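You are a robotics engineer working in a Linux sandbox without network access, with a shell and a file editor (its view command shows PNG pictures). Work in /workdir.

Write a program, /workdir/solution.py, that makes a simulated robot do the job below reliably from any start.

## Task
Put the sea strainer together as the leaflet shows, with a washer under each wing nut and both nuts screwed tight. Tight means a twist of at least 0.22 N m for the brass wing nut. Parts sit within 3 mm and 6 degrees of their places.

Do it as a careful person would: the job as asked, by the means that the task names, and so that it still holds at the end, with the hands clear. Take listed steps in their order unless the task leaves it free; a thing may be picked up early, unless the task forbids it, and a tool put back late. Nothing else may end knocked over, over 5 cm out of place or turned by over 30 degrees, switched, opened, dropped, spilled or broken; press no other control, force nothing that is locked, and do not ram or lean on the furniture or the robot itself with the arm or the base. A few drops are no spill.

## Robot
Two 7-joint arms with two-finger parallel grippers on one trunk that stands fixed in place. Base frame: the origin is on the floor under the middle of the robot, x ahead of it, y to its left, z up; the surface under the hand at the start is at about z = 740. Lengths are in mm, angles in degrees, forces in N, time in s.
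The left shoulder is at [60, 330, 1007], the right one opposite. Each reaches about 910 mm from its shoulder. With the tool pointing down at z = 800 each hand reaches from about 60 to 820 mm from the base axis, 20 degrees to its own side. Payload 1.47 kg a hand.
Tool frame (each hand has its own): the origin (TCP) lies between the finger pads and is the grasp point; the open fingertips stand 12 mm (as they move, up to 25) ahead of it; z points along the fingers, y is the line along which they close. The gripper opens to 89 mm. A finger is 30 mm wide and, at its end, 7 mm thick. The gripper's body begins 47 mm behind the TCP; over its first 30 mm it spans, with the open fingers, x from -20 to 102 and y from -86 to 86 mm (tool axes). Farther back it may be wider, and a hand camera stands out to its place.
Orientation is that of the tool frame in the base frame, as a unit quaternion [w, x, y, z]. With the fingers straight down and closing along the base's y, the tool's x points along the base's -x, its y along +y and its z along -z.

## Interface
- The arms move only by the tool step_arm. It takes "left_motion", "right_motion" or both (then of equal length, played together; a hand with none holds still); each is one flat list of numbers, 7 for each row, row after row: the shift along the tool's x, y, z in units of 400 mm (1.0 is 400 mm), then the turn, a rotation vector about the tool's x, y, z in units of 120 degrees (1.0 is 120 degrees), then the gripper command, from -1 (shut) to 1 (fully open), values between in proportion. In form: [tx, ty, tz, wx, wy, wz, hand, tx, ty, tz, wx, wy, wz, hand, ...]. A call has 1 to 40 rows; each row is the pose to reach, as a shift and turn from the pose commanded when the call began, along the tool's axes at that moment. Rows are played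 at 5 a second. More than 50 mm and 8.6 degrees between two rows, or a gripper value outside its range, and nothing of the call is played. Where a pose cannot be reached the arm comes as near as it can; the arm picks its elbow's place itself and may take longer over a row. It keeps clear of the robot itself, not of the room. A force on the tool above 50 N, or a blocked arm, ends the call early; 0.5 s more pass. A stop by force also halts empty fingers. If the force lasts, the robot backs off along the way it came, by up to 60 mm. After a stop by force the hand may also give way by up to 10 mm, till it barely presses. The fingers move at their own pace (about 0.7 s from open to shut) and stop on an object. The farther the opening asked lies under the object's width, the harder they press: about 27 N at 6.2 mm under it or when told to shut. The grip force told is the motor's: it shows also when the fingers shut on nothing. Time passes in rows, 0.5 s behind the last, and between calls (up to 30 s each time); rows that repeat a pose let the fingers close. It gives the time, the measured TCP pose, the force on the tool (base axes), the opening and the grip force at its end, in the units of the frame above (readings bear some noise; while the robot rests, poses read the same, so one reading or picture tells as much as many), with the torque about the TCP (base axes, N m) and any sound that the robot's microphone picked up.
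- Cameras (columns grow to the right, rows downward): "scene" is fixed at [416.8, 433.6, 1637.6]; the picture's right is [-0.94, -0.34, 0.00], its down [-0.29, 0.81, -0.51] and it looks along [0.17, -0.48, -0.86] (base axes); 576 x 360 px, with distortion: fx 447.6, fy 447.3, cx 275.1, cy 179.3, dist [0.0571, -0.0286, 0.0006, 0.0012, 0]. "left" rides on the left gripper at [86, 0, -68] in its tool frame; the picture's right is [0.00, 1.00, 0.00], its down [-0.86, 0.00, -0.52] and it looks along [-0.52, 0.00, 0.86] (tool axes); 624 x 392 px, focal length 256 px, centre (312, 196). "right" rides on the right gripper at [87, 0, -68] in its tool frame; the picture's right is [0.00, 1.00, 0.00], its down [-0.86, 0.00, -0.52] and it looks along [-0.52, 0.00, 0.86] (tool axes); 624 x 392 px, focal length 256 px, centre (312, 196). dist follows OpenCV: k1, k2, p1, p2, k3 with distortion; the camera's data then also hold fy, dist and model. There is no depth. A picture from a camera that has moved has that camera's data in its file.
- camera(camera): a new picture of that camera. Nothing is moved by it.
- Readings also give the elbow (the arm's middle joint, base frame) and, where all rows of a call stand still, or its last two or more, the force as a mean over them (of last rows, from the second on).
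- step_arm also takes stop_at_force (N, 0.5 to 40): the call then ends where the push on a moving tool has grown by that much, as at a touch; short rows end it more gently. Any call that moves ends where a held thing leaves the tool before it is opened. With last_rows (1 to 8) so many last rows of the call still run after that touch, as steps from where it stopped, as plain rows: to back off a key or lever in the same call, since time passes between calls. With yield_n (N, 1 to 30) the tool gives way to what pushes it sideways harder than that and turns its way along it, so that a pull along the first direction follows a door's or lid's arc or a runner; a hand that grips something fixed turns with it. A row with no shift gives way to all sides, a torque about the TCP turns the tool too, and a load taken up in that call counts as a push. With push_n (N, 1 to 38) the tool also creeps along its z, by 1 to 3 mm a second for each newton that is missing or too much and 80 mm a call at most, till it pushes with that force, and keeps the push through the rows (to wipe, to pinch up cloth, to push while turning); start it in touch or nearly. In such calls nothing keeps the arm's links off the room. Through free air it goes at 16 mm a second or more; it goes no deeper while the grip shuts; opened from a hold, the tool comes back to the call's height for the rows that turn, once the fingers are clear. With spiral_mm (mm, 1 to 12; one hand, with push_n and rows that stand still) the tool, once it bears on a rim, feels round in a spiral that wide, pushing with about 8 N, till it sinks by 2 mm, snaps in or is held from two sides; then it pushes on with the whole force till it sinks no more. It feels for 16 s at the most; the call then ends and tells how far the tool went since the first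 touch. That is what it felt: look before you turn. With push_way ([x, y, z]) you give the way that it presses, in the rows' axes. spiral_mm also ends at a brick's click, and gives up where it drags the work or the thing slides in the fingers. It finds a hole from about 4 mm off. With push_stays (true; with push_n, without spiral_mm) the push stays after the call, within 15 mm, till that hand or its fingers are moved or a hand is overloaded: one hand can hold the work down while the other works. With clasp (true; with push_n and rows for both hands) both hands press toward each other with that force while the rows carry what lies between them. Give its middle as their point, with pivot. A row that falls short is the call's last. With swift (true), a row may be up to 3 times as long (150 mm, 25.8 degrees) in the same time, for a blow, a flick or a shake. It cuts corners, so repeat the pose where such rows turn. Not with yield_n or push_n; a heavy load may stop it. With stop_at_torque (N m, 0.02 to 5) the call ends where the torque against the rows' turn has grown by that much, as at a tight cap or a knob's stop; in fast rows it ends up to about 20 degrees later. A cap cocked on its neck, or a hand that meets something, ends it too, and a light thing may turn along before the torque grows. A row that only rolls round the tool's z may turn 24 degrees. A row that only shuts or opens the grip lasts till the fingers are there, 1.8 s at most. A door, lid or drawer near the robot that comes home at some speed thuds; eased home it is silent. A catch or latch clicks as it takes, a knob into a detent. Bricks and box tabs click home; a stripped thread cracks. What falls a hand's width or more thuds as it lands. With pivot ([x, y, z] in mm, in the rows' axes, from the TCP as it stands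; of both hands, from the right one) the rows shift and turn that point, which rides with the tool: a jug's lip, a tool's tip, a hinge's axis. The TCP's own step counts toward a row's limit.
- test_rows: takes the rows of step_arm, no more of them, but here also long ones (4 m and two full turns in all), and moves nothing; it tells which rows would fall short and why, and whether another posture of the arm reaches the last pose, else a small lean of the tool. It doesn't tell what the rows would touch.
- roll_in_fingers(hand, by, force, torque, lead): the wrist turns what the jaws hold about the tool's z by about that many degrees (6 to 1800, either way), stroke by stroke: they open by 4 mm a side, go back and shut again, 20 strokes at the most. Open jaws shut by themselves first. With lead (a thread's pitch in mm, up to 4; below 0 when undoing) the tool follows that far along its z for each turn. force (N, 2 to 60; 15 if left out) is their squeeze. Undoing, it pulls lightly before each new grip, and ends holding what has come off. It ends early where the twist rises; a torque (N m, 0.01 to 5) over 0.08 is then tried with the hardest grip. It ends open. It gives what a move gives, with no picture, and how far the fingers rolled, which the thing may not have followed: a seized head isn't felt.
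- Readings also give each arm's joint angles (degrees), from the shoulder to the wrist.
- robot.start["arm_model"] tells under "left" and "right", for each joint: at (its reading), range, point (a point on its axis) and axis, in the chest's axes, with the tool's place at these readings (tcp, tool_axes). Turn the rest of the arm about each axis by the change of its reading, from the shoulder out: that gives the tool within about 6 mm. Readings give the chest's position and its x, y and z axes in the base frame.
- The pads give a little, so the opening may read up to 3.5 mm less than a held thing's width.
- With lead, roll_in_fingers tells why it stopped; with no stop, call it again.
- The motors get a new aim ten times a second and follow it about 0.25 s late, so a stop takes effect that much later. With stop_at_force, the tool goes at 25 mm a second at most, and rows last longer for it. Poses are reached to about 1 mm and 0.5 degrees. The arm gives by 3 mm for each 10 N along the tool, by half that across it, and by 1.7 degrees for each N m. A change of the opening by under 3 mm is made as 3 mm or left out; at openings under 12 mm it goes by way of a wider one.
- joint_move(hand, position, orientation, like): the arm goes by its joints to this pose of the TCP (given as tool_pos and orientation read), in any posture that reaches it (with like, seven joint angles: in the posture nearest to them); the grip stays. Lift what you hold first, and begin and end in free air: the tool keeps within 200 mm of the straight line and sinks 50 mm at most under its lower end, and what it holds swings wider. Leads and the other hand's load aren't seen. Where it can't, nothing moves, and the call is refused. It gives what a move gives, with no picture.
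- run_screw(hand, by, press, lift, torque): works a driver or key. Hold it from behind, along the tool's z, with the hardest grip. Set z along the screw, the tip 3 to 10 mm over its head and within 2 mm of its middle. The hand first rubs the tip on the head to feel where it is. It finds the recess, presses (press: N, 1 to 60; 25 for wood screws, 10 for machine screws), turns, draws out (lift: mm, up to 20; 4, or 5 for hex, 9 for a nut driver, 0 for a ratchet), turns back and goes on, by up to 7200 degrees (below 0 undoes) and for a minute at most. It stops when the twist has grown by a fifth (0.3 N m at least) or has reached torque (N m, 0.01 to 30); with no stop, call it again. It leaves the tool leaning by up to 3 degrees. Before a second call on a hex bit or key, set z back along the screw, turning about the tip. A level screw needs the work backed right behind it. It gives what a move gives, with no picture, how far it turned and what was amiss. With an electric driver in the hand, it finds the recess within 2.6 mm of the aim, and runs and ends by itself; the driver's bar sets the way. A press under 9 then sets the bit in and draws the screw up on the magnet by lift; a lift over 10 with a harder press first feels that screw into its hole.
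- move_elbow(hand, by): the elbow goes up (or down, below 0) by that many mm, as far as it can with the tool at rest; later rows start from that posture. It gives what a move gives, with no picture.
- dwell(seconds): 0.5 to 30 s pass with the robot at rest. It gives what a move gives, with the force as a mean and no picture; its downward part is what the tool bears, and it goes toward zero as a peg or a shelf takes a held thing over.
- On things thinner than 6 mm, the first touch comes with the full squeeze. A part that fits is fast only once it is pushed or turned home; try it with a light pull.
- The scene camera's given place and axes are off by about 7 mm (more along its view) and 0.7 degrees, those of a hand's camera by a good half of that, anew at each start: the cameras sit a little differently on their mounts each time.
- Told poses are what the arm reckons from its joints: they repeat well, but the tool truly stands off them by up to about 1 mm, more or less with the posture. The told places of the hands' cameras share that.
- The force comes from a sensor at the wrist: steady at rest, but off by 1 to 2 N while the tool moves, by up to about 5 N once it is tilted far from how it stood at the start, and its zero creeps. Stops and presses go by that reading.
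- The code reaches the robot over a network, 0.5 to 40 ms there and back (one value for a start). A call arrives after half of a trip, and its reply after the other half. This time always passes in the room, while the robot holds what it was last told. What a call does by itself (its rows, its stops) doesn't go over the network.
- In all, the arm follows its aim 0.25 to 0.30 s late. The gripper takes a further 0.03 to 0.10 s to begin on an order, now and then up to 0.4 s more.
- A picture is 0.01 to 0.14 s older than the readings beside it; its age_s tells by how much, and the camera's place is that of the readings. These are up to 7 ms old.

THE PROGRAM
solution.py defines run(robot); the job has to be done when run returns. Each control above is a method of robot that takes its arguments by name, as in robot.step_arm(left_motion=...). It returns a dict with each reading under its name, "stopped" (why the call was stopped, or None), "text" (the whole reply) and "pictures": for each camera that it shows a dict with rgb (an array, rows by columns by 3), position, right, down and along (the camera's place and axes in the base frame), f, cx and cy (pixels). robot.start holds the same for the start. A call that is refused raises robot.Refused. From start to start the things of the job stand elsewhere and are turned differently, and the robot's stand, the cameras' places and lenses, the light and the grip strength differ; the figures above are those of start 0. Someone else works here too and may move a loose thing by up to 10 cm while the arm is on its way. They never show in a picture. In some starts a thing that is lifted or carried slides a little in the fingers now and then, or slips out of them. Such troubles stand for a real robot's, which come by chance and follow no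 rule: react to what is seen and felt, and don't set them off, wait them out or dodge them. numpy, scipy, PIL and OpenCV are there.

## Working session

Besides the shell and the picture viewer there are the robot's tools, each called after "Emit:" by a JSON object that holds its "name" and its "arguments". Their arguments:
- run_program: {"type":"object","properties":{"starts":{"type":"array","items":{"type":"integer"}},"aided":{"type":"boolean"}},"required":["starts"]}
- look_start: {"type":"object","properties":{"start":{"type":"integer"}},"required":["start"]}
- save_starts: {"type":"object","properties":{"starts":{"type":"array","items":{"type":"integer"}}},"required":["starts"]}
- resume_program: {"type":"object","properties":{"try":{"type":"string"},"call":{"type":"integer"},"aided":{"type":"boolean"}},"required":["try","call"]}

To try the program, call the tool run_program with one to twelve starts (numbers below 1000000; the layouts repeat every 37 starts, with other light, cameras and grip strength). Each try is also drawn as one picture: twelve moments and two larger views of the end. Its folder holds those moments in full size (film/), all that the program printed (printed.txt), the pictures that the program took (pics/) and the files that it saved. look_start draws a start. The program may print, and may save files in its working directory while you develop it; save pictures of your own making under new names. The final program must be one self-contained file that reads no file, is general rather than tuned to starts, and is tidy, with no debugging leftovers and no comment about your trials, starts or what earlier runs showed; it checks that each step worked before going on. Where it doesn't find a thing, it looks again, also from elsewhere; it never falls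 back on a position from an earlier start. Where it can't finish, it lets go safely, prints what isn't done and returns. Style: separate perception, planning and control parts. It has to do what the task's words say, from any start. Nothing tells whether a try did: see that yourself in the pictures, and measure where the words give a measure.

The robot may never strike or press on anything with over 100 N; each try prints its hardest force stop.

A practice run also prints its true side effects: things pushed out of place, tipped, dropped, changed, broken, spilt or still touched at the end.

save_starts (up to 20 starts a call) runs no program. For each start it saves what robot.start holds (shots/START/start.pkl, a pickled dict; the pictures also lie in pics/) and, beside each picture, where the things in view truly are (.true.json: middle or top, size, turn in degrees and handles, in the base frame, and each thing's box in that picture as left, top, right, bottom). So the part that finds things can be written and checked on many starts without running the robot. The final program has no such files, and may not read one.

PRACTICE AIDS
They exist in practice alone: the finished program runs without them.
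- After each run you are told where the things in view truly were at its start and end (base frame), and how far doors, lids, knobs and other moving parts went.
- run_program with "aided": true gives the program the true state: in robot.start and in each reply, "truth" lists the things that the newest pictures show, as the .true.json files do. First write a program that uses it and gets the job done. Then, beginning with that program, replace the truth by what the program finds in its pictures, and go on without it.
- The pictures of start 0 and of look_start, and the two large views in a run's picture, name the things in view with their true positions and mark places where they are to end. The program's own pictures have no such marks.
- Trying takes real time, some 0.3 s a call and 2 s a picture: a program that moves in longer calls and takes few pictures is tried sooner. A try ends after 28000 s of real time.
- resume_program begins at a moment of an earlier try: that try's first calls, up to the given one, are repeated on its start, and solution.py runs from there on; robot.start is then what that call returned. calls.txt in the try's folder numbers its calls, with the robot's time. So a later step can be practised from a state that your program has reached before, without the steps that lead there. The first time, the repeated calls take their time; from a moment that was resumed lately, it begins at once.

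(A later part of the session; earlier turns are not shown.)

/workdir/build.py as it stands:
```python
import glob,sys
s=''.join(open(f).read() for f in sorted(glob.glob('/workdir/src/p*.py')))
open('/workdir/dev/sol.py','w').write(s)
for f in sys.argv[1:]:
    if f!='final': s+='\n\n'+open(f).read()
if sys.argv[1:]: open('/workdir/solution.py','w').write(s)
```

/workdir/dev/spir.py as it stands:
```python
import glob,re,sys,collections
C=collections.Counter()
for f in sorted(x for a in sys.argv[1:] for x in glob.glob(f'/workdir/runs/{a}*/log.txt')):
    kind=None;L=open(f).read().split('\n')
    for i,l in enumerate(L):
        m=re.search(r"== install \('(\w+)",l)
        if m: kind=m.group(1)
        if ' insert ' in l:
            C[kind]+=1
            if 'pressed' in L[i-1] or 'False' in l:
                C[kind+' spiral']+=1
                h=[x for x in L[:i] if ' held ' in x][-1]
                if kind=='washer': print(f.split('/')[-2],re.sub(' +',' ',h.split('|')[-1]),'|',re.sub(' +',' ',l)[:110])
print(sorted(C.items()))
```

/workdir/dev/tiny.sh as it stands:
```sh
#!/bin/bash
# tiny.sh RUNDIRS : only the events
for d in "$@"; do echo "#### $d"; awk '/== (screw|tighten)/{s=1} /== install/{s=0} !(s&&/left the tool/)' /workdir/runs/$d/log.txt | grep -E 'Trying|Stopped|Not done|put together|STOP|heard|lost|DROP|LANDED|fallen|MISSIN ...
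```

Emit:
{"name": "run_program", "arguments": {"starts": [38,75,223,260,297,334], "aided": true}}

```text
start 38: the program ran to its end; ended at 908 s after 622 calls; force stops 0; side effects: none; picture: runs/057_start38/film.png
truly, at the start (base frame, mm): strainer basket middle [584.0, -43.0, 783.0], turned -178.0 degrees; lid seal middle [667.0, -300.0, 750.0], turned 88.0 degrees; clear lid middle [724.0, -174.0, 758.0], turned 176.0 degrees; lid yoke middle [624.0, 211.0, 752.0], turned 98.0 degrees; steel washer middle [717.0, 143.0, 749.0], turned 93.0 degrees; steel washer middle [715.0, 198.0, 749.0], turned 90.0 degrees; brass wing nut middle [525.0, 95.0, 749.0], turned -99.0 degrees; brass wing nut middle [561.0, 35.0, 749.0], turned 163.0 degrees; strainer leaflet middle [392.0, -10.0, 873.0], turned 89.0 degrees
truly, at the end (base frame, mm): lid seal middle [730.0, -9.0, 822.0], turned -123.0 degrees; clear lid middle [730.0, -9.0, 835.0], turned -137.0 degrees; lid yoke middle [731.0, -10.0, 835.0], turned 90.0 degrees; steel washer middle [730.0, 58.0, 840.0], turned 17.0 degrees; steel washer middle [730.0, -78.0, 840.0], turned 29.0 degrees; brass wing nut middle [730.0, 58.0, 852.0], turned -87.0 degrees; brass wing nut middle [730.0, -78.0, 852.0], turned 89.0 degrees; screw box middle [340.0, 490.0, 765.0], turned 95.0 degrees; protection tape middle [340.0, -540.0, 764.0], turned 90.0 degrees

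start 75: the program ran to its end; ended at 862 s after 610 calls; force stops 0; side effects: none; picture: runs/057_start75/film.png
truly, at the start (base frame, mm): strainer basket middle [584.0, -43.0, 783.0], turned -178.0 degrees; lid seal middle [667.0, -300.0, 750.0], turned 88.0 degrees; clear lid middle [724.0, -174.0, 758.0], turned 176.0 degrees; lid yoke middle [624.0, 211.0, 752.0], turned 98.0 degrees; steel washer middle [717.0, 143.0, 749.0], turned 93.0 degrees; steel washer middle [715.0, 198.0, 749.0], turned 90.0 degrees; brass wing nut middle [525.0, 95.0, 749.0], turned -99.0 degrees; brass wing nut middle [561.0, 35.0, 749.0], turned 163.0 degrees; strainer leaflet middle [392.0, -10.0, 873.0], turned 89.0 degrees
truly, at the end (base frame, mm): lid seal middle [729.0, -10.0, 822.0], turned -141.0 degrees; clear lid middle [729.0, -10.0, 835.0], turned -139.0 degrees; lid yoke middle [729.0, -10.0, 835.0], turned -90.0 degrees; steel washer middle [729.0, -78.0, 840.0], turned 25.0 degrees; steel washer middle [729.0, 58.0, 840.0], turned 15.0 degrees; brass wing nut middle [730.0, 58.0, 852.0], turned -71.0 degrees; brass wing nut middle [730.0, -78.0, 852.0], turned -87.0 degrees; screw box middle [340.0, 490.0, 765.0], turned 95.0 degrees; protection tape middle [340.0, -540.0, 764.0], turned 90.0 degrees

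start 223: the program ran to its end; ended at 997 s after 702 calls; force stops 0; side effects: none; picture: runs/057_start223/film.png
truly, at the start (base frame, mm): strainer basket middle [584.0, -43.0, 783.0], turned -178.0 degrees; lid seal middle [667.0, -300.0, 750.0], turned 88.0 degrees; clear lid middle [724.0, -174.0, 758.0], turned 176.0 degrees; lid yoke middle [624.0, 211.0, 752.0], turned 98.0 degrees; steel washer middle [717.0, 143.0, 749.0], turned 93.0 degrees; steel washer middle [715.0, 198.0, 749.0], turned 90.0 degrees; brass wing nut middle [525.0, 95.0, 749.0], turned -99.0 degrees; brass wing nut middle [561.0, 35.0, 749.0], turned 163.0 degrees; strainer leaflet middle [392.0, -10.0, 873.0], turned 89.0 degrees; screw box middle [340.0, 490.0, 765.0], turned 95.0 degrees
truly, at the end (base frame, mm): lid seal middle [729.0, -10.0, 822.0], turned -142.0 degrees; clear lid middle [731.0, -11.0, 835.0], turned -137.0 degrees; lid yoke middle [730.0, -11.0, 835.0], turned 90.0 degrees; steel washer middle [731.0, 58.0, 840.0], turned 168.0 degrees; brass wing nut middle [730.0, 58.0, 852.0], turned 48.0 degrees; brass wing nut middle [730.0, -78.0, 852.0], turned 81.0 degrees; screw box middle [340.0, 490.0, 765.0], turned 95.0 degrees; protection tape middle [340.0, -540.0, 764.0], turned 90.0 degrees

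start 260: the program ran to its end; ended at 942 s after 650 calls; force stops 0; side effects: none; picture: runs/057_start260/film.png
truly, at the start (base frame, mm): strainer basket middle [584.0, -43.0, 783.0], turned -178.0 degrees; lid seal middle [667.0, -300.0, 750.0], turned 88.0 degrees; clear lid middle [724.0, -174.0, 758.0], turned 176.0 degrees; lid yoke middle [624.0, 211.0, 752.0], turned 98.0 degrees; steel washer middle [717.0, 143.0, 749.0], turned 93.0 degrees; steel washer middle [715.0, 198.0, 749.0], turned 90.0 degrees; brass wing nut middle [525.0, 95.0, 749.0], turned -99.0 degrees; brass wing nut middle [561.0, 35.0, 749.0], turned 163.0 degrees; strainer leaflet middle [392.0, -10.0, 873.0], turned 89.0 degrees; screw box middle [340.0, 490.0, 765.0], turned 95.0 degrees; protection tape middle [340.0, -540.0, 764.0], turned 90.0 degrees
truly, at the end (base frame, mm): lid seal middle [731.0, -9.0, 822.0], turned -146.0 degrees; clear lid middle [731.0, -9.0, 835.0], turned -136.0 degrees; lid yoke middle [731.0, -10.0, 835.0], turned 90.0 degrees; steel washer middle [730.0, 58.0, 840.0], turned 18.0 degrees; steel washer middle [731.0, -78.0, 840.0], turned 45.0 degrees; brass wing nut middle [730.0, 58.0, 852.0], turned 153.0 degrees; brass wing nut middle [730.0, -78.0, 852.0], turned 67.0 degrees; screw box middle [340.0, 490.0, 765.0], turned 95.0 degrees; protection tape middle [340.0, -540.0, 764.0], turned 90.0 degrees

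start 297: the program ran to its end; ended at 864 s after 611 calls; force stops 0; side effects: none; picture: runs/057_start297/film.png
truly, at the start (base frame, mm): strainer basket middle [584.0, -43.0, 783.0], turned -178.0 degrees; lid seal middle [667.0, -300.0, 750.0], turned 88.0 degrees; clear lid middle [724.0, -174.0, 758.0], turned 176.0 degrees; lid yoke middle [624.0, 211.0, 752.0], turned 98.0 degrees; steel washer middle [717.0, 143.0, 749.0], turned 93.0 degrees; steel washer middle [715.0, 198.0, 749.0], turned 90.0 degrees; brass wing nut middle [525.0, 95.0, 749.0], turned -99.0 degrees; brass wing nut middle [561.0, 35.0, 749.0], turned 163.0 degrees; strainer leaflet middle [392.0, -10.0, 873.0], turned 89.0 degrees
truly, at the end (base frame, mm): clear lid middle [731.0, -10.0, 835.0], turned -138.0 degrees; lid yoke middle [731.0, -10.0, 835.0], turned 90.0 degrees; steel washer middle [731.0, 58.0, 840.0], turned 17.0 degrees; steel washer middle [731.0, -78.0, 840.0], turned 44.0 degrees; brass wing nut middle [730.0, 58.0, 852.0], turned 132.0 degrees; brass wing nut middle [730.0, -78.0, 852.0], turned 58.0 degrees; screw box middle [340.0, 490.0, 765.0], turned 95.0 degrees; protection tape middle [340.0, -540.0, 764.0], turned 90.0 degrees

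start 334: the program ran to its end; ended at 875 s after 626 calls; force stops 0; side effects: none; picture: runs/057_start334/film.png
truly, at the start (base frame, mm): strainer basket middle [584.0, -43.0, 783.0], turned -178.0 degrees; lid seal middle [667.0, -300.0, 750.0], turned 88.0 degrees; clear lid middle [724.0, -174.0, 758.0], turned 176.0 degrees; lid yoke middle [624.0, 211.0, 752.0], turned 98.0 degrees; steel washer middle [717.0, 143.0, 749.0], turned 93.0 degrees; steel washer middle [715.0, 198.0, 749.0], turned 90.0 degrees; brass wing nut middle [525.0, 95.0, 749.0], turned -99.0 degrees; brass wing nut middle [561.0, 35.0, 749.0], turned 163.0 degrees; strainer leaflet middle [392.0, -10.0, 873.0], turned 89.0 degrees
truly, at the end (base frame, mm): lid seal middle [729.0, -9.0, 822.0], turned -137.0 degrees; clear lid middle [730.0, -10.0, 835.0], turned -136.0 degrees; lid yoke middle [730.0, -10.0, 835.0], turned 89.0 degrees; steel washer middle [729.0, -78.0, 840.0], turned 46.0 degrees; steel washer middle [730.0, 58.0, 840.0], turned -9.0 degrees; brass wing nut middle [730.0, 58.0, 852.0], turned 23.0 degrees; brass wing nut middle [730.0, -78.0, 852.0], turned 87.0 degrees; screw box middle [340.0, 490.0, 765.0], turned 95.0 degrees; protection tape middle [340.0, -540.0, 764.0], turned 90.0 degrees
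```

```bash
cd /workdir && python dev/spir.py 057; W=130 dev/tiny.sh $(cd runs; ls -d 057*) | grep -v "== end\|STOP.*left the tool"; for d in runs/057*; do awk "/== install \('washer/{s=1} /== install \('nut/{s=0} s&&/ take | closed |insert/" $d/log.txt | sed 's/  */ /g; s/|.*//' | cut -c1-100 | tr '\n' ';' | sed 's/\[[0-9]*\] //g' | cut -c1-700; echo; done
```

```text
057_start223  err[-0.8 -0.8 -2. ] tl4 | [171] insert True [729.9 -78.2 870.8] hd135 ln24 off [-0.1 0.6 -5.3] F [-3.9 -2.9 4.6] gap 21.9
057_start260 [237] the left tool went since the first touch: [-1.4, 1.1, -1.0] / STOP stopped in row 5 (left hand): it sank and bears again, or is held from two sides; the commanded pose is now the measured one | [237] insert True [730.5 57.1 871.6] hd106 ln26 off [-1.4 1. -6.7] F [ 0.2 -0.6 0.6] gap 24.0
057_start334 [185] the left tool went since the first touch: [-0.2, -0.1, -13.7] / STOP stopped in row 5 (left hand): it sank and bears again, or is held from two sides; the commanded pose is now the measured one | [185] insert True [730.6 54.9 872.1] hd104 ln26 off [ 0.2 -0.1 -5.6] F [-0.1 0. 1.6] gap 21.9
057_start38 [180] the left tool went since the first touch: [-0.6, -0.2, -14.9] / STOP stopped in row 5 (left hand): it sank and bears again, or is held from two sides; the commanded pose is now the measured one | [180] insert True [730.3 -77.1 871.1] hd120 ln25 off [ 0.2 0.2 -3.5] F [ 0.5 -0.7 0.8] gap 23.9
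[('basket', 6), ('lid', 6), ('lid spiral', 1), ('nut', 12), ('nut spiral', 5), ('seal', 6), ('washer', 12), ('washer spiral', 4), ('yoke', 6)]
#### 057_start223
[32] <basket> [70] <seal> [95] <lid> [116] <yoke> [140] <washer> Trying again: the fingers did not close on the washer.
[175] <washer> Trying again: the fingers did not close on the washer.
[185] study washer
[196] fallen washer [44, 45, 46] 0.94 [718. 170. 744.7] tl4 | err[0. 0. 0.7] tl0
Trying again: the washer slipped out of the fingers.
[212] lost washer v49 [725.5 106.5 823.1]
Trying again: the fingers did not close on the washer.
Trying again: the fingers did not close on the washer.
[242] study washer
[252] fallen washer [56, 57, 58] 0.95 [806.4 82.1 742.5] tl5 | err[-0.6 0.1 1.5] tl0
[275] <nut> Trying again: a wing nut does not go down its stud.
[415] <nut> The strainer is put together and both nuts are tight.
#### 057_start260
Trying again: the yoke slipped out of the fingers.
[134] lost yoke v32 [671.3 94.8 885.3]
Trying again: the yoke slipped out of the fingers.
[169] lost yoke v39 [673.6 74.5 859.4]
Trying again: the nut slipped out of the fingers.
[398] lost nut v82 [506.4 286.7 764.6]
The strainer is put together and both nuts are tight.
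#### 057_start297
[31] <basket> [54] lost basket v14 [ 513.5 -326.5 782.8]
[58] lost basket v15 [ 505. -349.7 782.7]
[80] <seal> [105] <lid> [126] <yoke> [168] <washer> [191] <washer> [214] <nut> [341] <nut> The strainer is put together and both nuts are tight.
#### 057_start334
Trying again: the nut slipped out of the fingers.
[378] lost nut v79 [573.5 231.6 799.9]
The strainer is put together and both nuts are tight.
#### 057_start38
[32] <basket> [72] <seal> [96] <lid> [117] <yoke> [160] <washer> [184] <washer> [205] <nut> [317] <nut> The strainer is put together and both nuts are tight.
#### 057_start75
[31] <basket> [71] <seal> [96] <lid> [117] <yoke> [159] <washer> [182] <washer> [205] <nut> [325] <nut> The strainer is put together and both nuts are tight.
take v35 left [716.1 198.7 772.6] hd-180 ln21 seats w24 e0 c90 sc0.85 [715.2 198.4 749.4] tl1 ;closed 0.0 22.2 z 776.5 F [-0.2 0.9 4.3];take v37 left [717.9 142.2 772.4] hd164 ln21 seats w24 e0 c105 sc0.81 [717. 143.6 749.3] tl3 ;closed 22.4 28.0 z 772.6 F [0.3 0.2 0.2];insert True [729.9 -78.2 870.8] hd135 ln24 off [-0.1 0.6 -5.3] F [-3.9 -2.9 4.6] gap 21.9;take v43 left [717.8 181. 771.5] hd178 ln24 seats w24 e0 c90 sc0.88 [716.9 185.5 747.1] tl12 ;closed 0.0 19.9 z 773.1 F [0. 0.1 0.1];take v48 left [715.4 181.2 770.9] hd105 ln54 seats w22 e0 c97 sc0.94 [718. 170.5 743.9] tl1 ;closed 22.4 27.8 z 768.0 F [-1.8 1. 7.1];take v53 left [793.7 93.6 768.4] hd106 ln53 seats w22 e0 c111 sc0.93 [79

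take v47 left [716.8 199. 772.4] hd-180 ln22 seats w24 e0 c90 sc0.73 [716.1 198.7 749.2] tl1 ;closed 24.0 22.9 z 773.0 F [-0.1 0.1 0. ];insert True [729.5 -77.8 871.6] hd138 ln28 off [ 0.3 -0.3 0.2] F [ 0. -0.6 -0.2] gap 24.0;take v53 left [717.8 143.6 771.7] hd-180 ln22 seats w24 e0 c64 sc0.86 [717.2 143.3 748.5] tl1 ;closed 24.0 23.3 z 772.4 F [0.1 0.7 2.2];insert True [730.5 57.1 871.6] hd106 ln26 off [-1.4 1. -6.7] F [ 0.2 -0.6 0.6] gap 24.0;

take v41 left [716. 197.3 771.1] hd180 ln20 seats w24 e0 c88 sc0.89 [714.6 197.6 747.9] tl2 ;closed 24.1 22.9 z 771.2 F [-0.5 -0.3 0. ];insert True [729. -76.4 869.8] hd134 ln27 off [-0.5 -0.7 -0.5] F [-0.7 -0.1 -0.2] gap 24.1;take v47 left [715.9 142.2 770.9] hd180 ln23 seats w24 e0 c64 sc0.91 [715.8 142.4 747.7] tl1 ;closed 24.1 22.9 z 771.7 F [-0.3 -0.1 1.2];insert True [728.8 59.1 871. ] hd104 ln28 off [-0.2 -0. -0.6] F [-0.4 -0.3 -0.3] gap 24.1;

take v37 left [716.5 142.9 771.8] hd-180 ln24 seats w24 e0 c90 sc0.93 [716.5 142.7 748.6] tl2 ;closed 24.0 27.5 z 771.9 F [-0.3 0.1 0.6];insert True [728.3 -76.6 870.3] hd134 ln29 off [-0.3 -0.5 -0.2] F [ 1.2 -0.7 0.2] gap 24.0;take v43 left [715.6 197.2 771.9] hd180 ln22 seats w24 e0 c64 sc0.93 [715.1 197.5 748.7] tl1 ;closed 24.0 27.9 z 772.6 F [-0.4 0.4 0.5];insert True [730.6 54.9 872.1] hd104 ln26 off [ 0.2 -0.1 -5.6] F [-0.1 0. 1.6] gap 21.9;

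take v38 left [716.1 197.5 772.1] hd180 ln20 seats w24 e0 c88 sc0.91 [714.8 198. 748.9] tl2 ;closed 23.9 27.8 z 772.8 F [ 0.4 -0.4 0.1];insert True [730.3 -77.1 871.1] hd120 ln25 off [ 0.2 0.2 -3.5] F [ 0.5 -0.7 0.8] gap 23.9;take v44 left [716.4 143.2 771.8] hd180 ln23 seats w24 e0 c64 sc0.91 [716.1 143.3 748.6] tl1 ;closed 23.9 28.0 z 772.4 F [ 0.2 -0.4 0.1];insert True [729.8 59.4 870.4] hd102 ln24 off [-0.2 -0. -0.1] F [ 0.6 -0.2 -0.2] gap 23.9;

take v38 left [717.1 141.9 771.9] hd180 ln23 seats w24 e0 c89 sc0.88 [717. 141.9 748.6] tl1 ;closed 24.2 24.8 z 772.7 F [0.1 0.4 2. ];insert True [730.1 -77.5 870.5] hd119 ln27 off [-0.3 -0.2 0.6] F [-0.6 -2.8 0.8] gap 24.2;take v44 left [714.6 196.5 772.2] hd180 ln26 seats w24 e0 c71 sc0.91 [715.4 196.9 749. ] tl4 ;closed 24.2 25.2 z 773.1 F [-0.2 -0.1 1.3];insert True [729.3 59.4 871.1] hd102 ln28 off [-0.7 0.2 -1.1] F [ 0. -0.3 0.1] gap 24.2;
```

```bash
cd /workdir && python build.py final && cp solution.py final_058.py && cp -r src src_058 && awk 'length>120{print FILENAME": "FNR": "length}' solution.py; diff final_056.py solution.py
```

```text
1277c1277
<         by_corner = [Pinch(underside, way, 0.0, 3.5, 22.3, 30.0, leans=(46, -46, 54, -54), offset=16.0, press=7.0)
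---
>         by_corner = [Pinch(underside, way, 0.0, 3.5, 22.3, 30.0, leans=(46, 54), offset=16.0, press=7.0)
1279c1279,1280
<         by_pads = [Pinch((0, 0, 0.8), way, 4.6, 3.0, 23.5, 36.0, leans=(0,)) for way in compass[:12]]
---
>         by_pads = [Pinch((0, 0, 0.8), way, 4.6, 3.0, 23.5, 36.0, leans=leans, cost=cost)
>                    for way in compass[:12] for leans, cost in (((0,), 0), ((12, 22), 40))]
2283c2284
<         for _ in range(20):
---
>         for _ in range(30):
```

Emit:
{"name": "run_program", "arguments": {"starts": [338,339,340,341,342,343,344,345]}}

```text
start 338: the program ran to its end; ended at 783 s after 578 calls; force stops 0; side effects: none; picture: runs/058_start338/film.png
truly, at the start (base frame, mm): strainer basket middle [734.0, -101.0, 783.0], turned -38.0 degrees; lid seal middle [688.0, 132.0, 742.0], turned -90.0 degrees; clear lid middle [495.0, 238.0, 758.0], turned 153.0 degrees; lid yoke middle [718.0, -246.0, 752.0], turned -82.0 degrees; steel washer middle [635.0, -192.0, 749.0], turned -90.0 degrees; steel washer middle [635.0, -248.0, 749.0], turned -90.0 degrees; brass wing nut middle [491.0, -35.0, 749.0], turned -13.0 degrees; brass wing nut middle [910.0, -233.0, 749.0], turned -106.0 degrees
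truly, at the end (base frame, mm): lid seal middle [619.0, -41.0, 822.0], turned -100.0 degrees; clear lid middle [619.0, -41.0, 835.0], turned 168.0 degrees; lid yoke middle [620.0, -41.0, 835.0], turned -90.0 degrees; steel washer middle [620.0, -109.0, 840.0], turned 0.0 degrees; steel washer middle [621.0, 28.0, 840.0], turned 1.0 degrees; brass wing nut middle [620.0, 28.0, 852.0], turned -30.0 degrees; brass wing nut middle [620.0, -108.0, 852.0], turned 61.0 degrees
Trying again: the seal slipped out of the fingers.
The strainer is put together and both nuts are tight.

start 339: the program ran to its end; ended at 788 s after 557 calls; force stops 0; side effects: none; picture: runs/058_start339/film.png
truly, at the start (base frame, mm): strainer basket middle [444.0, -158.0, 783.0], turned 174.0 degrees; lid seal middle [602.0, 210.0, 742.0], turned -92.0 degrees; clear lid middle [409.0, 139.0, 758.0], turned 137.0 degrees; lid yoke middle [682.0, -113.0, 749.0], turned -88.0 degrees; steel washer middle [585.0, -142.0, 749.0], turned -90.0 degrees; steel washer middle [585.0, -198.0, 749.0], turned -90.0 degrees; brass wing nut middle [541.0, -276.0, 749.0], turned 140.0 degrees; brass wing nut middle [448.0, 30.0, 749.0], turned 175.0 degrees
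truly, at the end (base frame, mm): lid seal middle [571.0, 10.0, 822.0], turned -106.0 degrees; clear lid middle [570.0, 9.0, 835.0], turned 136.0 degrees; lid yoke middle [570.0, 10.0, 835.0], turned -90.0 degrees; steel washer middle [570.0, -59.0, 840.0], turned 0.0 degrees; steel washer middle [571.0, 78.0, 840.0], turned 0.0 degrees; brass wing nut middle [570.0, 78.0, 852.0], turned -104.0 degrees; brass wing nut middle [570.0, -58.0, 852.0], turned -49.0 degrees
The strainer is put together and both nuts are tight.

start 340: the program ran to its end; ended at 769 s after 563 calls; force stops 0; side effects: none; picture: runs/058_start340/film.png
truly, at the start (base frame, mm): strainer basket middle [414.0, -11.0, 783.0], turned -134.0 degrees; lid seal middle [590.0, 312.0, 749.0], turned -90.0 degrees; clear lid middle [499.0, 168.0, 758.0], turned -105.0 degrees; lid yoke middle [715.0, -203.0, 746.0], turned -85.0 degrees; steel washer middle [585.0, -142.0, 749.0], turned -90.0 degrees; steel washer middle [585.0, -198.0, 749.0], turned -90.0 degrees; brass wing nut middle [496.0, -149.0, 749.0], turned 44.0 degrees; brass wing nut middle [529.0, -314.0, 749.0], turned 129.0 degrees
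truly, at the end (base frame, mm): lid seal middle [571.0, 9.0, 822.0], turned -119.0 degrees; clear lid middle [570.0, 10.0, 835.0], turned -122.0 degrees; lid yoke middle [570.0, 11.0, 835.0], turned -91.0 degrees; steel washer middle [571.0, -58.0, 840.0], turned 3.0 degrees; steel washer middle [571.0, 78.0, 840.0], turned 2.0 degrees; brass wing nut middle [570.0, -58.0, 852.0], turned -163.0 degrees; brass wing nut middle [570.0, 78.0, 852.0], turned -89.0 degrees
The strainer is put together and both nuts are tight.

start 341: the program ran to its end; ended at 758 s after 581 calls; force stops 0; side effects: none; picture: runs/058_start341/film.png
truly, at the start (base frame, mm): strainer basket middle [729.0, 70.0, 783.0], turned 76.0 degrees; lid seal middle [620.0, 151.0, 748.0], turned -83.0 degrees; clear lid middle [716.0, -70.0, 758.0], turned 114.0 degrees; lid yoke middle [705.0, -235.0, 750.0], turned -114.0 degrees; steel washer middle [584.0, -241.0, 749.0], turned -92.0 degrees; steel washer middle [585.0, -298.0, 749.0], turned -90.0 degrees; brass wing nut middle [438.0, -169.0, 749.0], turned 110.0 degrees; brass wing nut middle [489.0, -293.0, 749.0], turned 103.0 degrees
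truly, at the end (base frame, mm): lid seal middle [570.0, -89.0, 822.0], turned -85.0 degrees; clear lid middle [570.0, -90.0, 835.0], turned 118.0 degrees; lid yoke middle [570.0, -90.0, 835.0], turned -90.0 degrees; steel washer middle [570.0, -158.0, 840.0], turned -13.0 degrees; steel washer middle [570.0, -23.0, 840.0], turned 5.0 degrees; brass wing nut middle [570.0, -158.0, 852.0], turned 22.0 degrees; brass wing nut middle [570.0, -22.0, 852.0], turned -150.0 degrees
Trying again: the yoke slipped out of the fingers.
The strainer is put together and both nuts are tight.

start 342: the program ran to its end; ended at 819 s after 573 calls; force stops 0; side effects: none; picture: runs/058_start342/film.png
truly, at the start (base frame, mm): strainer basket middle [611.0, 143.0, 783.0], turned -92.0 degrees; lid seal middle [547.0, 289.0, 742.0], turned -69.0 degrees; clear lid middle [732.0, 99.0, 758.0], turned -68.0 degrees; lid yoke middle [716.0, -306.0, 749.0], turned -93.0 degrees; steel washer middle [635.0, -192.0, 749.0], turned -90.0 degrees; steel washer middle [635.0, -247.0, 749.0], turned -90.0 degrees; brass wing nut middle [485.0, 131.0, 749.0], turned 110.0 degrees; brass wing nut middle [839.0, -278.0, 749.0], turned 148.0 degrees
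truly, at the end (base frame, mm): lid seal middle [620.0, -39.0, 822.0], turned -103.0 degrees; clear lid middle [621.0, -40.0, 835.0], turned -85.0 degrees; lid yoke middle [620.0, -41.0, 835.0], turned -90.0 degrees; steel washer middle [620.0, -107.0, 840.0], turned 2.0 degrees; steel washer middle [621.0, 29.0, 840.0], turned -2.0 degrees; brass wing nut middle [620.0, 28.0, 852.0], turned -171.0 degrees; brass wing nut middle [620.0, -108.0, 852.0], turned -153.0 degrees
The strainer is put together and both nuts are tight.

start 343: the program ran to its end; ended at 800 s after 587 calls; force stops 0; side effects: none; picture: runs/058_start343/film.png
truly, at the start (base frame, mm): strainer basket middle [474.0, 201.0, 783.0], turned -94.0 degrees; lid seal middle [509.0, 310.0, 742.0], turned -73.0 degrees; clear lid middle [665.0, 136.0, 758.0], turned -57.0 degrees; lid yoke middle [653.0, -245.0, 750.0], turned -93.0 degrees; steel washer middle [585.0, -142.0, 749.0], turned -90.0 degrees; steel washer middle [585.0, -198.0, 749.0], turned -90.0 degrees; brass wing nut middle [480.0, 87.0, 749.0], turned -125.0 degrees; brass wing nut middle [721.0, -53.0, 749.0], turned -113.0 degrees
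truly, at the end (base frame, mm): lid seal middle [569.0, 10.0, 822.0], turned -102.0 degrees; clear lid middle [569.0, 9.0, 835.0], turned -73.0 degrees; lid yoke middle [569.0, 9.0, 835.0], turned -90.0 degrees; steel washer middle [569.0, -58.0, 840.0], turned -2.0 degrees; steel washer middle [569.0, 78.0, 840.0], turned -2.0 degrees; brass wing nut middle [570.0, 78.0, 852.0], turned -29.0 degrees; brass wing nut middle [570.0, -58.0, 852.0], turned 156.0 degrees
Trying again: the fingers did not close on the seal.
The strainer is put together and both nuts are tight.

start 344: the program ran to its end; ended at 775 s after 550 calls; force stops 0; side effects: none; picture: runs/058_start344/film.png
truly, at the start (base frame, mm): strainer basket middle [456.0, 151.0, 783.0], turned 136.0 degrees; lid seal middle [603.0, 131.0, 742.0], turned -94.0 degrees; clear lid middle [730.0, 113.0, 758.0], turned 80.0 degrees; lid yoke middle [752.0, -187.0, 749.0], turned -73.0 degrees; steel washer middle [634.0, -194.0, 749.0], turned -89.0 degrees; steel washer middle [629.0, -248.0, 749.0], turned -94.0 degrees; brass wing nut middle [447.0, -76.0, 749.0], turned 96.0 degrees; brass wing nut middle [495.0, -12.0, 749.0], turned -76.0 degrees
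truly, at the end (base frame, mm): lid seal middle [620.0, -41.0, 822.0], turned -111.0 degrees; clear lid middle [620.0, -40.0, 835.0], turned 66.0 degrees; lid yoke middle [620.0, -40.0, 835.0], turned -90.0 degrees; steel washer middle [619.0, -108.0, 840.0], turned -1.0 degrees; steel washer middle [620.0, 28.0, 840.0], turned -6.0 degrees; brass wing nut middle [620.0, -108.0, 852.0], turned -154.0 degrees; brass wing nut middle [620.0, 28.0, 852.0], turned -14.0 degrees
The strainer is put together and both nuts are tight.

start 345: the program ran to its end; ended at 751 s after 561 calls; force stops 0; side effects: none; picture: runs/058_start345/film.png
truly, at the start (base frame, mm): strainer basket middle [454.0, 191.0, 783.0], turned 46.0 degrees; lid seal middle [496.0, 364.0, 742.0], turned -114.0 degrees; clear lid middle [636.0, 276.0, 758.0], turned -108.0 degrees; lid yoke middle [675.0, -109.0, 752.0], turned -93.0 degrees; steel washer middle [585.0, -42.0, 749.0], turned -90.0 degrees; steel washer middle [585.0, -98.0, 749.0], turned -90.0 degrees; brass wing nut middle [524.0, -212.0, 749.0], turned 141.0 degrees; brass wing nut middle [497.0, 15.0, 749.0], turned 145.0 degrees
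truly, at the end (base frame, mm): lid seal middle [570.0, 110.0, 822.0], turned -144.0 degrees; clear lid middle [570.0, 110.0, 835.0], turned -123.0 degrees; lid yoke middle [570.0, 110.0, 835.0], turned 90.0 degrees; steel washer middle [569.0, 42.0, 840.0], turned -2.0 degrees; steel washer middle [570.0, 178.0, 840.0], turned -5.0 degrees; brass wing nut middle [570.0, 178.0, 852.0], turned 156.0 degrees; brass wing nut middle [570.0, 42.0, 852.0], turned -25.0 degrees
Trying again: the basket slipped out of the fingers.
The strainer is put together and both nuts are tight.
```

Emit:
{"name": "run_program", "arguments": {"starts": [346,347,348,349,350,351,352,353]}}

```text
start 346: the program ran to its end; ended at 877 s after 636 calls; force stops 0; side effects: none; picture: runs/059_start346/film.png
truly, at the start (base frame, mm): strainer basket middle [410.0, 194.0, 783.0], turned 145.0 degrees; lid seal middle [535.0, 384.0, 747.0], turned -77.0 degrees; clear lid middle [649.0, 204.0, 758.0], turned 35.0 degrees; lid yoke middle [686.0, -80.0, 750.0], turned -90.0 degrees; steel washer middle [581.0, -94.0, 749.0], turned -84.0 degrees; steel washer middle [576.0, -148.0, 749.0], turned -91.0 degrees; brass wing nut middle [705.0, 45.0, 749.0], turned -7.0 degrees; brass wing nut middle [389.0, -177.0, 749.0], turned -75.0 degrees
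truly, at the end (base frame, mm): lid seal middle [571.0, 59.0, 822.0], turned -104.0 degrees; clear lid middle [570.0, 59.0, 835.0], turned 21.0 degrees; lid yoke middle [571.0, 59.0, 835.0], turned -90.0 degrees; steel washer middle [571.0, 128.0, 840.0], turned 28.0 degrees; steel washer middle [570.0, -9.0, 840.0], turned 0.0 degrees; brass wing nut middle [570.0, -8.0, 852.0], turned 73.0 degrees; brass wing nut middle [570.0, 128.0, 852.0], turned 4.0 degrees
Trying again: the fingers did not close on the seal.
Trying again: the seal did not come up well.
Trying again: the yoke slipped out of the fingers.
Trying again: the yoke slipped out of the fingers.
Trying again: a wing nut is not tight yet.
The strainer is put together and both nuts are tight.

start 347: the program ran to its end; ended at 804 s after 573 calls; force stops 0; side effects: none; picture: runs/059_start347/film.png
truly, at the start (base frame, mm): strainer basket middle [518.0, 90.0, 783.0], turned -122.0 degrees; lid seal middle [639.0, 279.0, 747.0], turned -92.0 degrees; clear lid middle [632.0, 139.0, 758.0], turned -88.0 degrees; lid yoke middle [685.0, -230.0, 751.0], turned -90.0 degrees; steel washer middle [585.0, -192.0, 749.0], turned -90.0 degrees; steel washer middle [585.0, -248.0, 749.0], turned -90.0 degrees; brass wing nut middle [674.0, 53.0, 749.0], turned -158.0 degrees; brass wing nut middle [457.0, -179.0, 749.0], turned 107.0 degrees
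truly, at the end (base frame, mm): lid seal middle [570.0, -39.0, 822.0], turned -116.0 degrees; clear lid middle [570.0, -40.0, 835.0], turned -105.0 degrees; lid yoke middle [569.0, -39.0, 835.0], turned -90.0 degrees; steel washer middle [570.0, -108.0, 840.0], turned 1.0 degrees; steel washer middle [570.0, 28.0, 840.0], turned 0.0 degrees; brass wing nut middle [570.0, 28.0, 852.0], turned -16.0 degrees; brass wing nut middle [570.0, -108.0, 852.0], turned -134.0 degrees
The strainer is put together and both nuts are tight.

start 348: the program ran to its end; ended at 802 s after 586 calls; force stops 0; side effects: none; picture: runs/059_start348/film.png
truly, at the start (base frame, mm): strainer basket middle [465.0, 290.0, 783.0], turned -31.0 degrees; lid seal middle [621.0, 365.0, 750.0], turned -89.0 degrees; clear lid middle [466.0, 153.0, 758.0], turned -54.0 degrees; lid yoke middle [700.0, -190.0, 749.0], turned -93.0 degrees; steel washer middle [585.0, -92.0, 749.0], turned -90.0 degrees; steel washer middle [585.0, -148.0, 749.0], turned -90.0 degrees; brass wing nut middle [557.0, -38.0, 749.0], turned -158.0 degrees; brass wing nut middle [732.0, -47.0, 749.0], turned -164.0 degrees
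truly, at the end (base frame, mm): lid seal middle [569.0, 60.0, 822.0], turned -117.0 degrees; clear lid middle [571.0, 60.0, 835.0], turned -53.0 degrees; lid yoke middle [571.0, 60.0, 835.0], turned -90.0 degrees; steel washer middle [571.0, -8.0, 840.0], turned -1.0 degrees; steel washer middle [571.0, 128.0, 840.0], turned 0.0 degrees; brass wing nut middle [570.0, -8.0, 852.0], turned 103.0 degrees; brass wing nut middle [570.0, 128.0, 852.0], turned -19.0 degrees
The strainer is put together and both nuts are tight.

start 349: the program ran to its end; ended at 806 s after 570 calls; force stops 0; side effects: none; picture: runs/059_start349/film.png
truly, at the start (base frame, mm): strainer basket middle [447.0, -176.0, 783.0], turned -114.0 degrees; lid seal middle [501.0, 264.0, 742.0], turned -114.0 degrees; clear lid middle [476.0, 59.0, 758.0], turned 18.0 degrees; lid yoke middle [667.0, -310.0, 747.0], turned -97.0 degrees; steel washer middle [585.0, -192.0, 749.0], turned -90.0 degrees; steel washer middle [585.0, -248.0, 749.0], turned -90.0 degrees; brass wing nut middle [521.0, -359.0, 749.0], turned -45.0 degrees; brass wing nut middle [474.0, -287.0, 749.0], turned 66.0 degrees
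truly, at the end (base frame, mm): lid seal middle [570.0, -39.0, 822.0], turned -144.0 degrees; clear lid middle [570.0, -41.0, 835.0], turned 19.0 degrees; lid yoke middle [569.0, -40.0, 835.0], turned -90.0 degrees; steel washer middle [570.0, 27.0, 840.0], turned -27.0 degrees; steel washer middle [569.0, -109.0, 840.0], turned -1.0 degrees; brass wing nut middle [570.0, -108.0, 852.0], turned -138.0 degrees; brass wing nut middle [570.0, 28.0, 852.0], turned -38.0 degrees
Trying again: the nut slipped out of the fingers.
The strainer is put together and both nuts are tight.

start 350: the program ran to its end; ended at 825 s after 577 calls; force stops 0; side effects: none; picture: runs/059_start350/film.png
truly, at the start (base frame, mm): strainer basket middle [436.0, -117.0, 783.0], turned 155.0 degrees; lid seal middle [596.0, 346.0, 747.0], turned -112.0 degrees; clear lid middle [644.0, 132.0, 758.0], turned -49.0 degrees; lid yoke middle [705.0, -105.0, 746.0], turned -57.0 degrees; steel washer middle [589.0, -141.0, 749.0], turned -91.0 degrees; steel washer middle [585.0, -198.0, 749.0], turned -90.0 degrees; brass wing nut middle [386.0, -17.0, 749.0], turned -41.0 degrees; brass wing nut middle [672.0, 27.0, 749.0], turned 176.0 degrees
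truly, at the end (base frame, mm): lid seal middle [571.0, 10.0, 822.0], turned -139.0 degrees; clear lid middle [570.0, 10.0, 835.0], turned -61.0 degrees; lid yoke middle [571.0, 10.0, 835.0], turned -90.0 degrees; steel washer middle [570.0, -58.0, 840.0], turned -157.0 degrees; steel washer middle [571.0, 78.0, 840.0], turned 18.0 degrees; brass wing nut middle [570.0, 78.0, 852.0], turned 152.0 degrees; brass wing nut middle [570.0, -58.0, 852.0], turned -122.0 degrees
The strainer is put together and both nuts are tight.

start 351: the program ran to its end; ended at 734 s after 529 calls; force stops 0; side effects: none; picture: runs/059_start351/film.png
truly, at the start (base frame, mm): strainer basket middle [470.0, -9.0, 783.0], turned 103.0 degrees; lid seal middle [754.0, 178.0, 742.0], turned -74.0 degrees; clear lid middle [707.0, -115.0, 758.0], turned -109.0 degrees; lid yoke middle [718.0, -335.0, 746.0], turned -77.0 degrees; steel washer middle [585.0, -242.0, 749.0], turned -90.0 degrees; steel washer middle [585.0, -298.0, 749.0], turned -90.0 degrees; brass wing nut middle [687.0, 7.0, 749.0], turned 49.0 degrees; brass wing nut middle [469.0, -181.0, 749.0], turned -124.0 degrees
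truly, at the end (base frame, mm): strainer basket middle [571.0, -89.0, 797.0], turned 90.0 degrees; lid seal middle [569.0, -90.0, 822.0], turned -105.0 degrees; clear lid middle [569.0, -90.0, 835.0], turned -93.0 degrees; lid yoke middle [570.0, -90.0, 835.0], turned -90.0 degrees; steel washer middle [569.0, -158.0, 840.0], turned 0.0 degrees; brass wing nut middle [570.0, -158.0, 852.0], turned -129.0 degrees; brass wing nut middle [570.0, -22.0, 852.0], turned -135.0 degrees
Trying again: a wing nut is not tight yet.
The strainer is put together and both nuts are tight.

start 352: the program ran to its end; ended at 820 s after 570 calls; force stops 0; side effects: none; picture: runs/059_start352/film.png
truly, at the start (base frame, mm): strainer basket middle [527.0, 167.0, 783.0], turned -105.0 degrees; lid seal middle [568.0, 329.0, 747.0], turned -90.0 degrees; clear lid middle [708.0, 122.0, 758.0], turned -62.0 degrees; lid yoke middle [717.0, -203.0, 746.0], turned -81.0 degrees; steel washer middle [585.0, -142.0, 749.0], turned -90.0 degrees; steel washer middle [585.0, -198.0, 749.0], turned -90.0 degrees; brass wing nut middle [548.0, -275.0, 749.0], turned -95.0 degrees; brass wing nut middle [421.0, 81.0, 749.0], turned -79.0 degrees
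truly, at the end (base frame, mm): lid seal middle [571.0, 10.0, 822.0], turned -123.0 degrees; clear lid middle [570.0, 10.0, 835.0], turned -78.0 degrees; lid yoke middle [571.0, 10.0, 835.0], turned -90.0 degrees; steel washer middle [570.0, 78.0, 840.0], turned -2.0 degrees; steel washer middle [570.0, -58.0, 840.0], turned -2.0 degrees; brass wing nut middle [570.0, -58.0, 852.0], turned -45.0 degrees; brass wing nut middle [570.0, 78.0, 852.0], turned -107.0 degrees
The strainer is put together and both nuts are tight.

start 353: the program ran to its end; ended at 804 s after 564 calls; force stops 0; side effects: none; picture: runs/059_start353/film.png
truly, at the start (base frame, mm): strainer basket middle [492.0, 44.0, 783.0], turned 105.0 degrees; lid seal middle [567.0, 308.0, 742.0], turned -54.0 degrees; clear lid middle [680.0, 144.0, 758.0], turned -135.0 degrees; lid yoke middle [717.0, -242.0, 751.0], turned -97.0 degrees; steel washer middle [631.0, -144.0, 749.0], turned -92.0 degrees; steel washer middle [642.0, -200.0, 749.0], turned -89.0 degrees; brass wing nut middle [547.0, -33.0, 749.0], turned 95.0 degrees; brass wing nut middle [523.0, -177.0, 749.0], turned -95.0 degrees
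truly, at the end (base frame, mm): lid seal middle [620.0, 10.0, 822.0], turned -85.0 degrees; clear lid middle [620.0, 10.0, 835.0], turned -150.0 degrees; lid yoke middle [621.0, 10.0, 835.0], turned -90.0 degrees; steel washer middle [621.0, 77.0, 840.0], turned -3.0 degrees; steel washer middle [620.0, -59.0, 840.0], turned 1.0 degrees; brass wing nut middle [620.0, -58.0, 852.0], turned -142.0 degrees; brass wing nut middle [620.0, 78.0, 852.0], turned 8.0 degrees
The strainer is put together and both nuts are tight.
```

Emit:
{"name": "run_program", "arguments": {"starts": [354,355,356,357,358,359,360,361]}}

```text
start 354: the program ran to its end; ended at 725 s after 519 calls; force stops 0; side effects: none; picture: runs/060_start354/film.png
truly, at the start (base frame, mm): strainer basket middle [768.0, 85.0, 783.0], turned -48.0 degrees; lid seal middle [630.0, 160.0, 747.0], turned -106.0 degrees; clear lid middle [522.0, -30.0, 758.0], turned 77.0 degrees; lid yoke middle [757.0, -259.0, 749.0], turned -90.0 degrees; steel washer middle [685.0, -242.0, 749.0], turned -90.0 degrees; steel washer middle [685.0, -298.0, 749.0], turned -90.0 degrees; brass wing nut middle [645.0, -183.0, 749.0], turned -6.0 degrees; brass wing nut middle [527.0, -202.0, 749.0], turned -171.0 degrees
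truly, at the end (base frame, mm): strainer basket middle [671.0, -90.0, 797.0], turned -90.0 degrees; lid seal middle [670.0, -90.0, 822.0], turned 78.0 degrees; clear lid middle [671.0, -90.0, 835.0], turned 76.0 degrees; lid yoke middle [671.0, -90.0, 835.0], turned -91.0 degrees; steel washer middle [671.0, -22.0, 840.0], turned -22.0 degrees; steel washer middle [671.0, -158.0, 840.0], turned 2.0 degrees; brass wing nut middle [670.0, -158.0, 852.0], turned -152.0 degrees; brass wing nut middle [670.0, -22.0, 852.0], turned 87.0 degrees
The strainer is put together and both nuts are tight.

start 355: the program ran to its end; ended at 806 s after 572 calls; force stops 0; side effects: none; picture: runs/060_start355/film.png
truly, at the start (base frame, mm): strainer basket middle [775.0, 56.0, 783.0], turned -55.0 degrees; lid seal middle [652.0, 234.0, 742.0], turned -67.0 degrees; clear lid middle [454.0, 5.0, 758.0], turned 155.0 degrees; lid yoke middle [717.0, -192.0, 751.0], turned -91.0 degrees; steel washer middle [637.0, -93.0, 749.0], turned -78.0 degrees; steel washer middle [635.0, -148.0, 749.0], turned -90.0 degrees; brass wing nut middle [512.0, -159.0, 749.0], turned -161.0 degrees; brass wing nut middle [564.0, -230.0, 749.0], turned 83.0 degrees
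truly, at the end (base frame, mm): lid seal middle [619.0, 59.0, 822.0], turned -82.0 degrees; clear lid middle [619.0, 59.0, 835.0], turned 168.0 degrees; lid yoke middle [620.0, 59.0, 835.0], turned -90.0 degrees; steel washer middle [620.0, 127.0, 840.0], turned 21.0 degrees; steel washer middle [619.0, -9.0, 840.0], turned 2.0 degrees; brass wing nut middle [620.0, -8.0, 852.0], turned -13.0 degrees; brass wing nut middle [620.0, 128.0, 852.0], turned 149.0 degrees
The strainer is put together and both nuts are tight.

start 356: the program ran to its end; ended at 826 s after 590 calls; force stops 0; side effects: none; picture: runs/060_start356/film.png
truly, at the start (base frame, mm): strainer basket middle [599.0, 204.0, 783.0], turned -83.0 degrees; lid seal middle [711.0, 294.0, 747.0], turned -103.0 degrees; clear lid middle [753.0, 112.0, 758.0], turned -82.0 degrees; lid yoke middle [744.0, -162.0, 751.0], turned -85.0 degrees; steel washer middle [635.0, -92.0, 749.0], turned -90.0 degrees; steel washer middle [635.0, -148.0, 749.0], turned -90.0 degrees; brass wing nut middle [443.0, 38.0, 749.0], turned 161.0 degrees; brass wing nut middle [394.0, -37.0, 749.0], turned -24.0 degrees
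truly, at the end (base frame, mm): lid seal middle [620.0, 60.0, 822.0], turned -120.0 degrees; clear lid middle [621.0, 59.0, 835.0], turned -98.0 degrees; lid yoke middle [621.0, 60.0, 835.0], turned -90.0 degrees; steel washer middle [620.0, 128.0, 840.0], turned -1.0 degrees; steel washer middle [621.0, -8.0, 840.0], turned -2.0 degrees; brass wing nut middle [620.0, 128.0, 852.0], turned 171.0 degrees; brass wing nut middle [620.0, -8.0, 852.0], turned -128.0 degrees
Trying again: the nut slipped out of the fingers.
The strainer is put together and both nuts are tight.

start 357: the program ran to its end; ended at 759 s after 544 calls; force stops 0; side effects: none; picture: runs/060_start357/film.png
truly, at the start (base frame, mm): strainer basket middle [564.0, 148.0, 783.0], turned -3.0 degrees; lid seal middle [683.0, 184.0, 750.0], turned -91.0 degrees; clear lid middle [698.0, 47.0, 758.0], turned -92.0 degrees; lid yoke middle [785.0, -311.0, 744.0], turned -86.0 degrees; steel washer middle [635.0, -242.0, 749.0], turned -90.0 degrees; steel washer middle [636.0, -296.0, 749.0], turned -89.0 degrees; brass wing nut middle [494.0, -244.0, 749.0], turned 33.0 degrees; brass wing nut middle [565.0, -340.0, 749.0], turned -46.0 degrees
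truly, at the end (base frame, mm): lid seal middle [620.0, -90.0, 822.0], turned -137.0 degrees; clear lid middle [620.0, -90.0, 835.0], turned -76.0 degrees; lid yoke middle [620.0, -90.0, 835.0], turned -90.0 degrees; steel washer middle [620.0, -158.0, 840.0], turned -2.0 degrees; steel washer middle [620.0, -22.0, 840.0], turned 1.0 degrees; brass wing nut middle [620.0, -22.0, 852.0], turned -139.0 degrees; brass wing nut middle [620.0, -158.0, 852.0], turned -121.0 degrees
The strainer is put together and both nuts are tight.

start 358: the program ran to its end; ended at 767 s after 538 calls; force stops 0; side effects: none; picture: runs/060_start358/film.png
truly, at the start (base frame, mm): strainer basket middle [680.0, 226.0, 783.0], turned -133.0 degrees; lid seal middle [757.0, 371.0, 747.0], turned -70.0 degrees; clear lid middle [463.0, 155.0, 758.0], turned -96.0 degrees; lid yoke middle [730.0, -56.0, 749.0], turned -82.0 degrees; steel washer middle [627.0, -42.0, 749.0], turned -93.0 degrees; steel washer middle [638.0, -98.0, 749.0], turned -87.0 degrees; brass wing nut middle [525.0, -14.0, 749.0], turned -74.0 degrees; brass wing nut middle [546.0, -131.0, 749.0], turned 19.0 degrees
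truly, at the end (base frame, mm): lid seal middle [620.0, 111.0, 822.0], turned -97.0 degrees; clear lid middle [620.0, 110.0, 835.0], turned -98.0 degrees; lid yoke middle [620.0, 110.0, 835.0], turned -90.0 degrees; steel washer middle [620.0, 178.0, 840.0], turned -6.0 degrees; steel washer middle [620.0, 41.0, 840.0], turned 3.0 degrees; brass wing nut middle [620.0, 178.0, 852.0], turned 1.0 degrees; brass wing nut middle [620.0, 42.0, 852.0], turned -31.0 degrees
Trying again: the fingers did not close on the nut.
The strainer is put together and both nuts are tight.

start 359: the program ran to its end; ended at 870 s after 607 calls; force stops 0; side effects: none; picture: runs/060_start359/film.png
truly, at the start (base frame, mm): strainer basket middle [413.0, 145.0, 783.0], turned 37.0 degrees; lid seal middle [717.0, 257.0, 742.0], turned -56.0 degrees; clear lid middle [664.0, 107.0, 758.0], turned -19.0 degrees; lid yoke middle [699.0, -139.0, 748.0], turned -66.0 degrees; steel washer middle [585.0, -142.0, 749.0], turned -90.0 degrees; steel washer middle [585.0, -198.0, 749.0], turned -90.0 degrees; brass wing nut middle [519.0, -267.0, 749.0], turned 42.0 degrees; brass wing nut middle [386.0, -229.0, 749.0], turned 16.0 degrees
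truly, at the end (base frame, mm): lid seal middle [569.0, 11.0, 822.0], turned -88.0 degrees; clear lid middle [569.0, 10.0, 835.0], turned -33.0 degrees; lid yoke middle [570.0, 10.0, 835.0], turned -90.0 degrees; steel washer middle [570.0, 78.0, 840.0], turned -25.0 degrees; steel washer middle [569.0, -58.0, 840.0], turned -1.0 degrees; brass wing nut middle [570.0, -58.0, 852.0], turned 13.0 degrees; brass wing nut middle [570.0, 78.0, 852.0], turned 6.0 degrees
Trying again: the yoke slipped out of the fingers.
Trying again: the nut slipped out of the fingers.
The strainer is put together and both nuts are tight.

start 360: the program ran to its end; ended at 781 s after 558 calls; force stops 0; side effects: none; picture: runs/060_start360/film.png
truly, at the start (base frame, mm): strainer basket middle [418.0, 217.0, 783.0], turned -151.0 degrees; lid seal middle [572.0, 171.0, 747.0], turned -91.0 degrees; clear lid middle [732.0, 10.0, 758.0], turned -33.0 degrees; lid yoke middle [726.0, -278.0, 746.0], turned -111.0 degrees; steel washer middle [585.0, -242.0, 749.0], turned -90.0 degrees; steel washer middle [585.0, -298.0, 749.0], turned -90.0 degrees; brass wing nut middle [411.0, 26.0, 749.0], turned -70.0 degrees; brass wing nut middle [565.0, 23.0, 749.0], turned -9.0 degrees
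truly, at the end (base frame, mm): lid seal middle [570.0, -90.0, 822.0], turned 147.0 degrees; clear lid middle [570.0, -89.0, 835.0], turned -51.0 degrees; lid yoke middle [569.0, -90.0, 835.0], turned -91.0 degrees; steel washer middle [569.0, -159.0, 840.0], turned 3.0 degrees; steel washer middle [570.0, -22.0, 840.0], turned 3.0 degrees; brass wing nut middle [570.0, -22.0, 852.0], turned -38.0 degrees; brass wing nut middle [570.0, -158.0, 852.0], turned 39.0 degrees
Trying again: the nut slipped out of the fingers.
Trying again: the nut slipped out of the fingers.
Trying again: a wing nut is not tight yet.
The strainer is put together and both nuts are tight.

start 361: the program ran to its end; ended at 788 s after 561 calls; force stops 0; side effects: none; picture: runs/060_start361/film.png
truly, at the start (base frame, mm): strainer basket middle [695.0, -10.0, 783.0], turned -56.0 degrees; lid seal middle [529.0, 254.0, 744.0], turned -92.0 degrees; clear lid middle [665.0, 115.0, 758.0], turned -161.0 degrees; lid yoke middle [692.0, -178.0, 751.0], turned -85.0 degrees; steel washer middle [585.0, -142.0, 749.0], turned -90.0 degrees; steel washer middle [585.0, -198.0, 749.0], turned -90.0 degrees; brass wing nut middle [481.0, -148.0, 749.0], turned -159.0 degrees; brass wing nut middle [513.0, -288.0, 749.0], turned 56.0 degrees
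truly, at the end (base frame, mm): lid seal middle [569.0, 9.0, 822.0], turned -124.0 degrees; clear lid middle [570.0, 10.0, 835.0], turned -177.0 degrees; lid yoke middle [570.0, 11.0, 835.0], turned -91.0 degrees; steel washer middle [569.0, -58.0, 840.0], turned 2.0 degrees; steel washer middle [570.0, 78.0, 839.0], turned -1.0 degrees; brass wing nut middle [570.0, -58.0, 852.0], turned -61.0 degrees; brass wing nut middle [570.0, 78.0, 852.0], turned 47.0 degrees
Trying again: a finger met something over the seal.
Trying again: the fingers did not close on the lid.
Trying again: a wing nut is not tight yet.
The strainer is put together and both nuts are tight.
```

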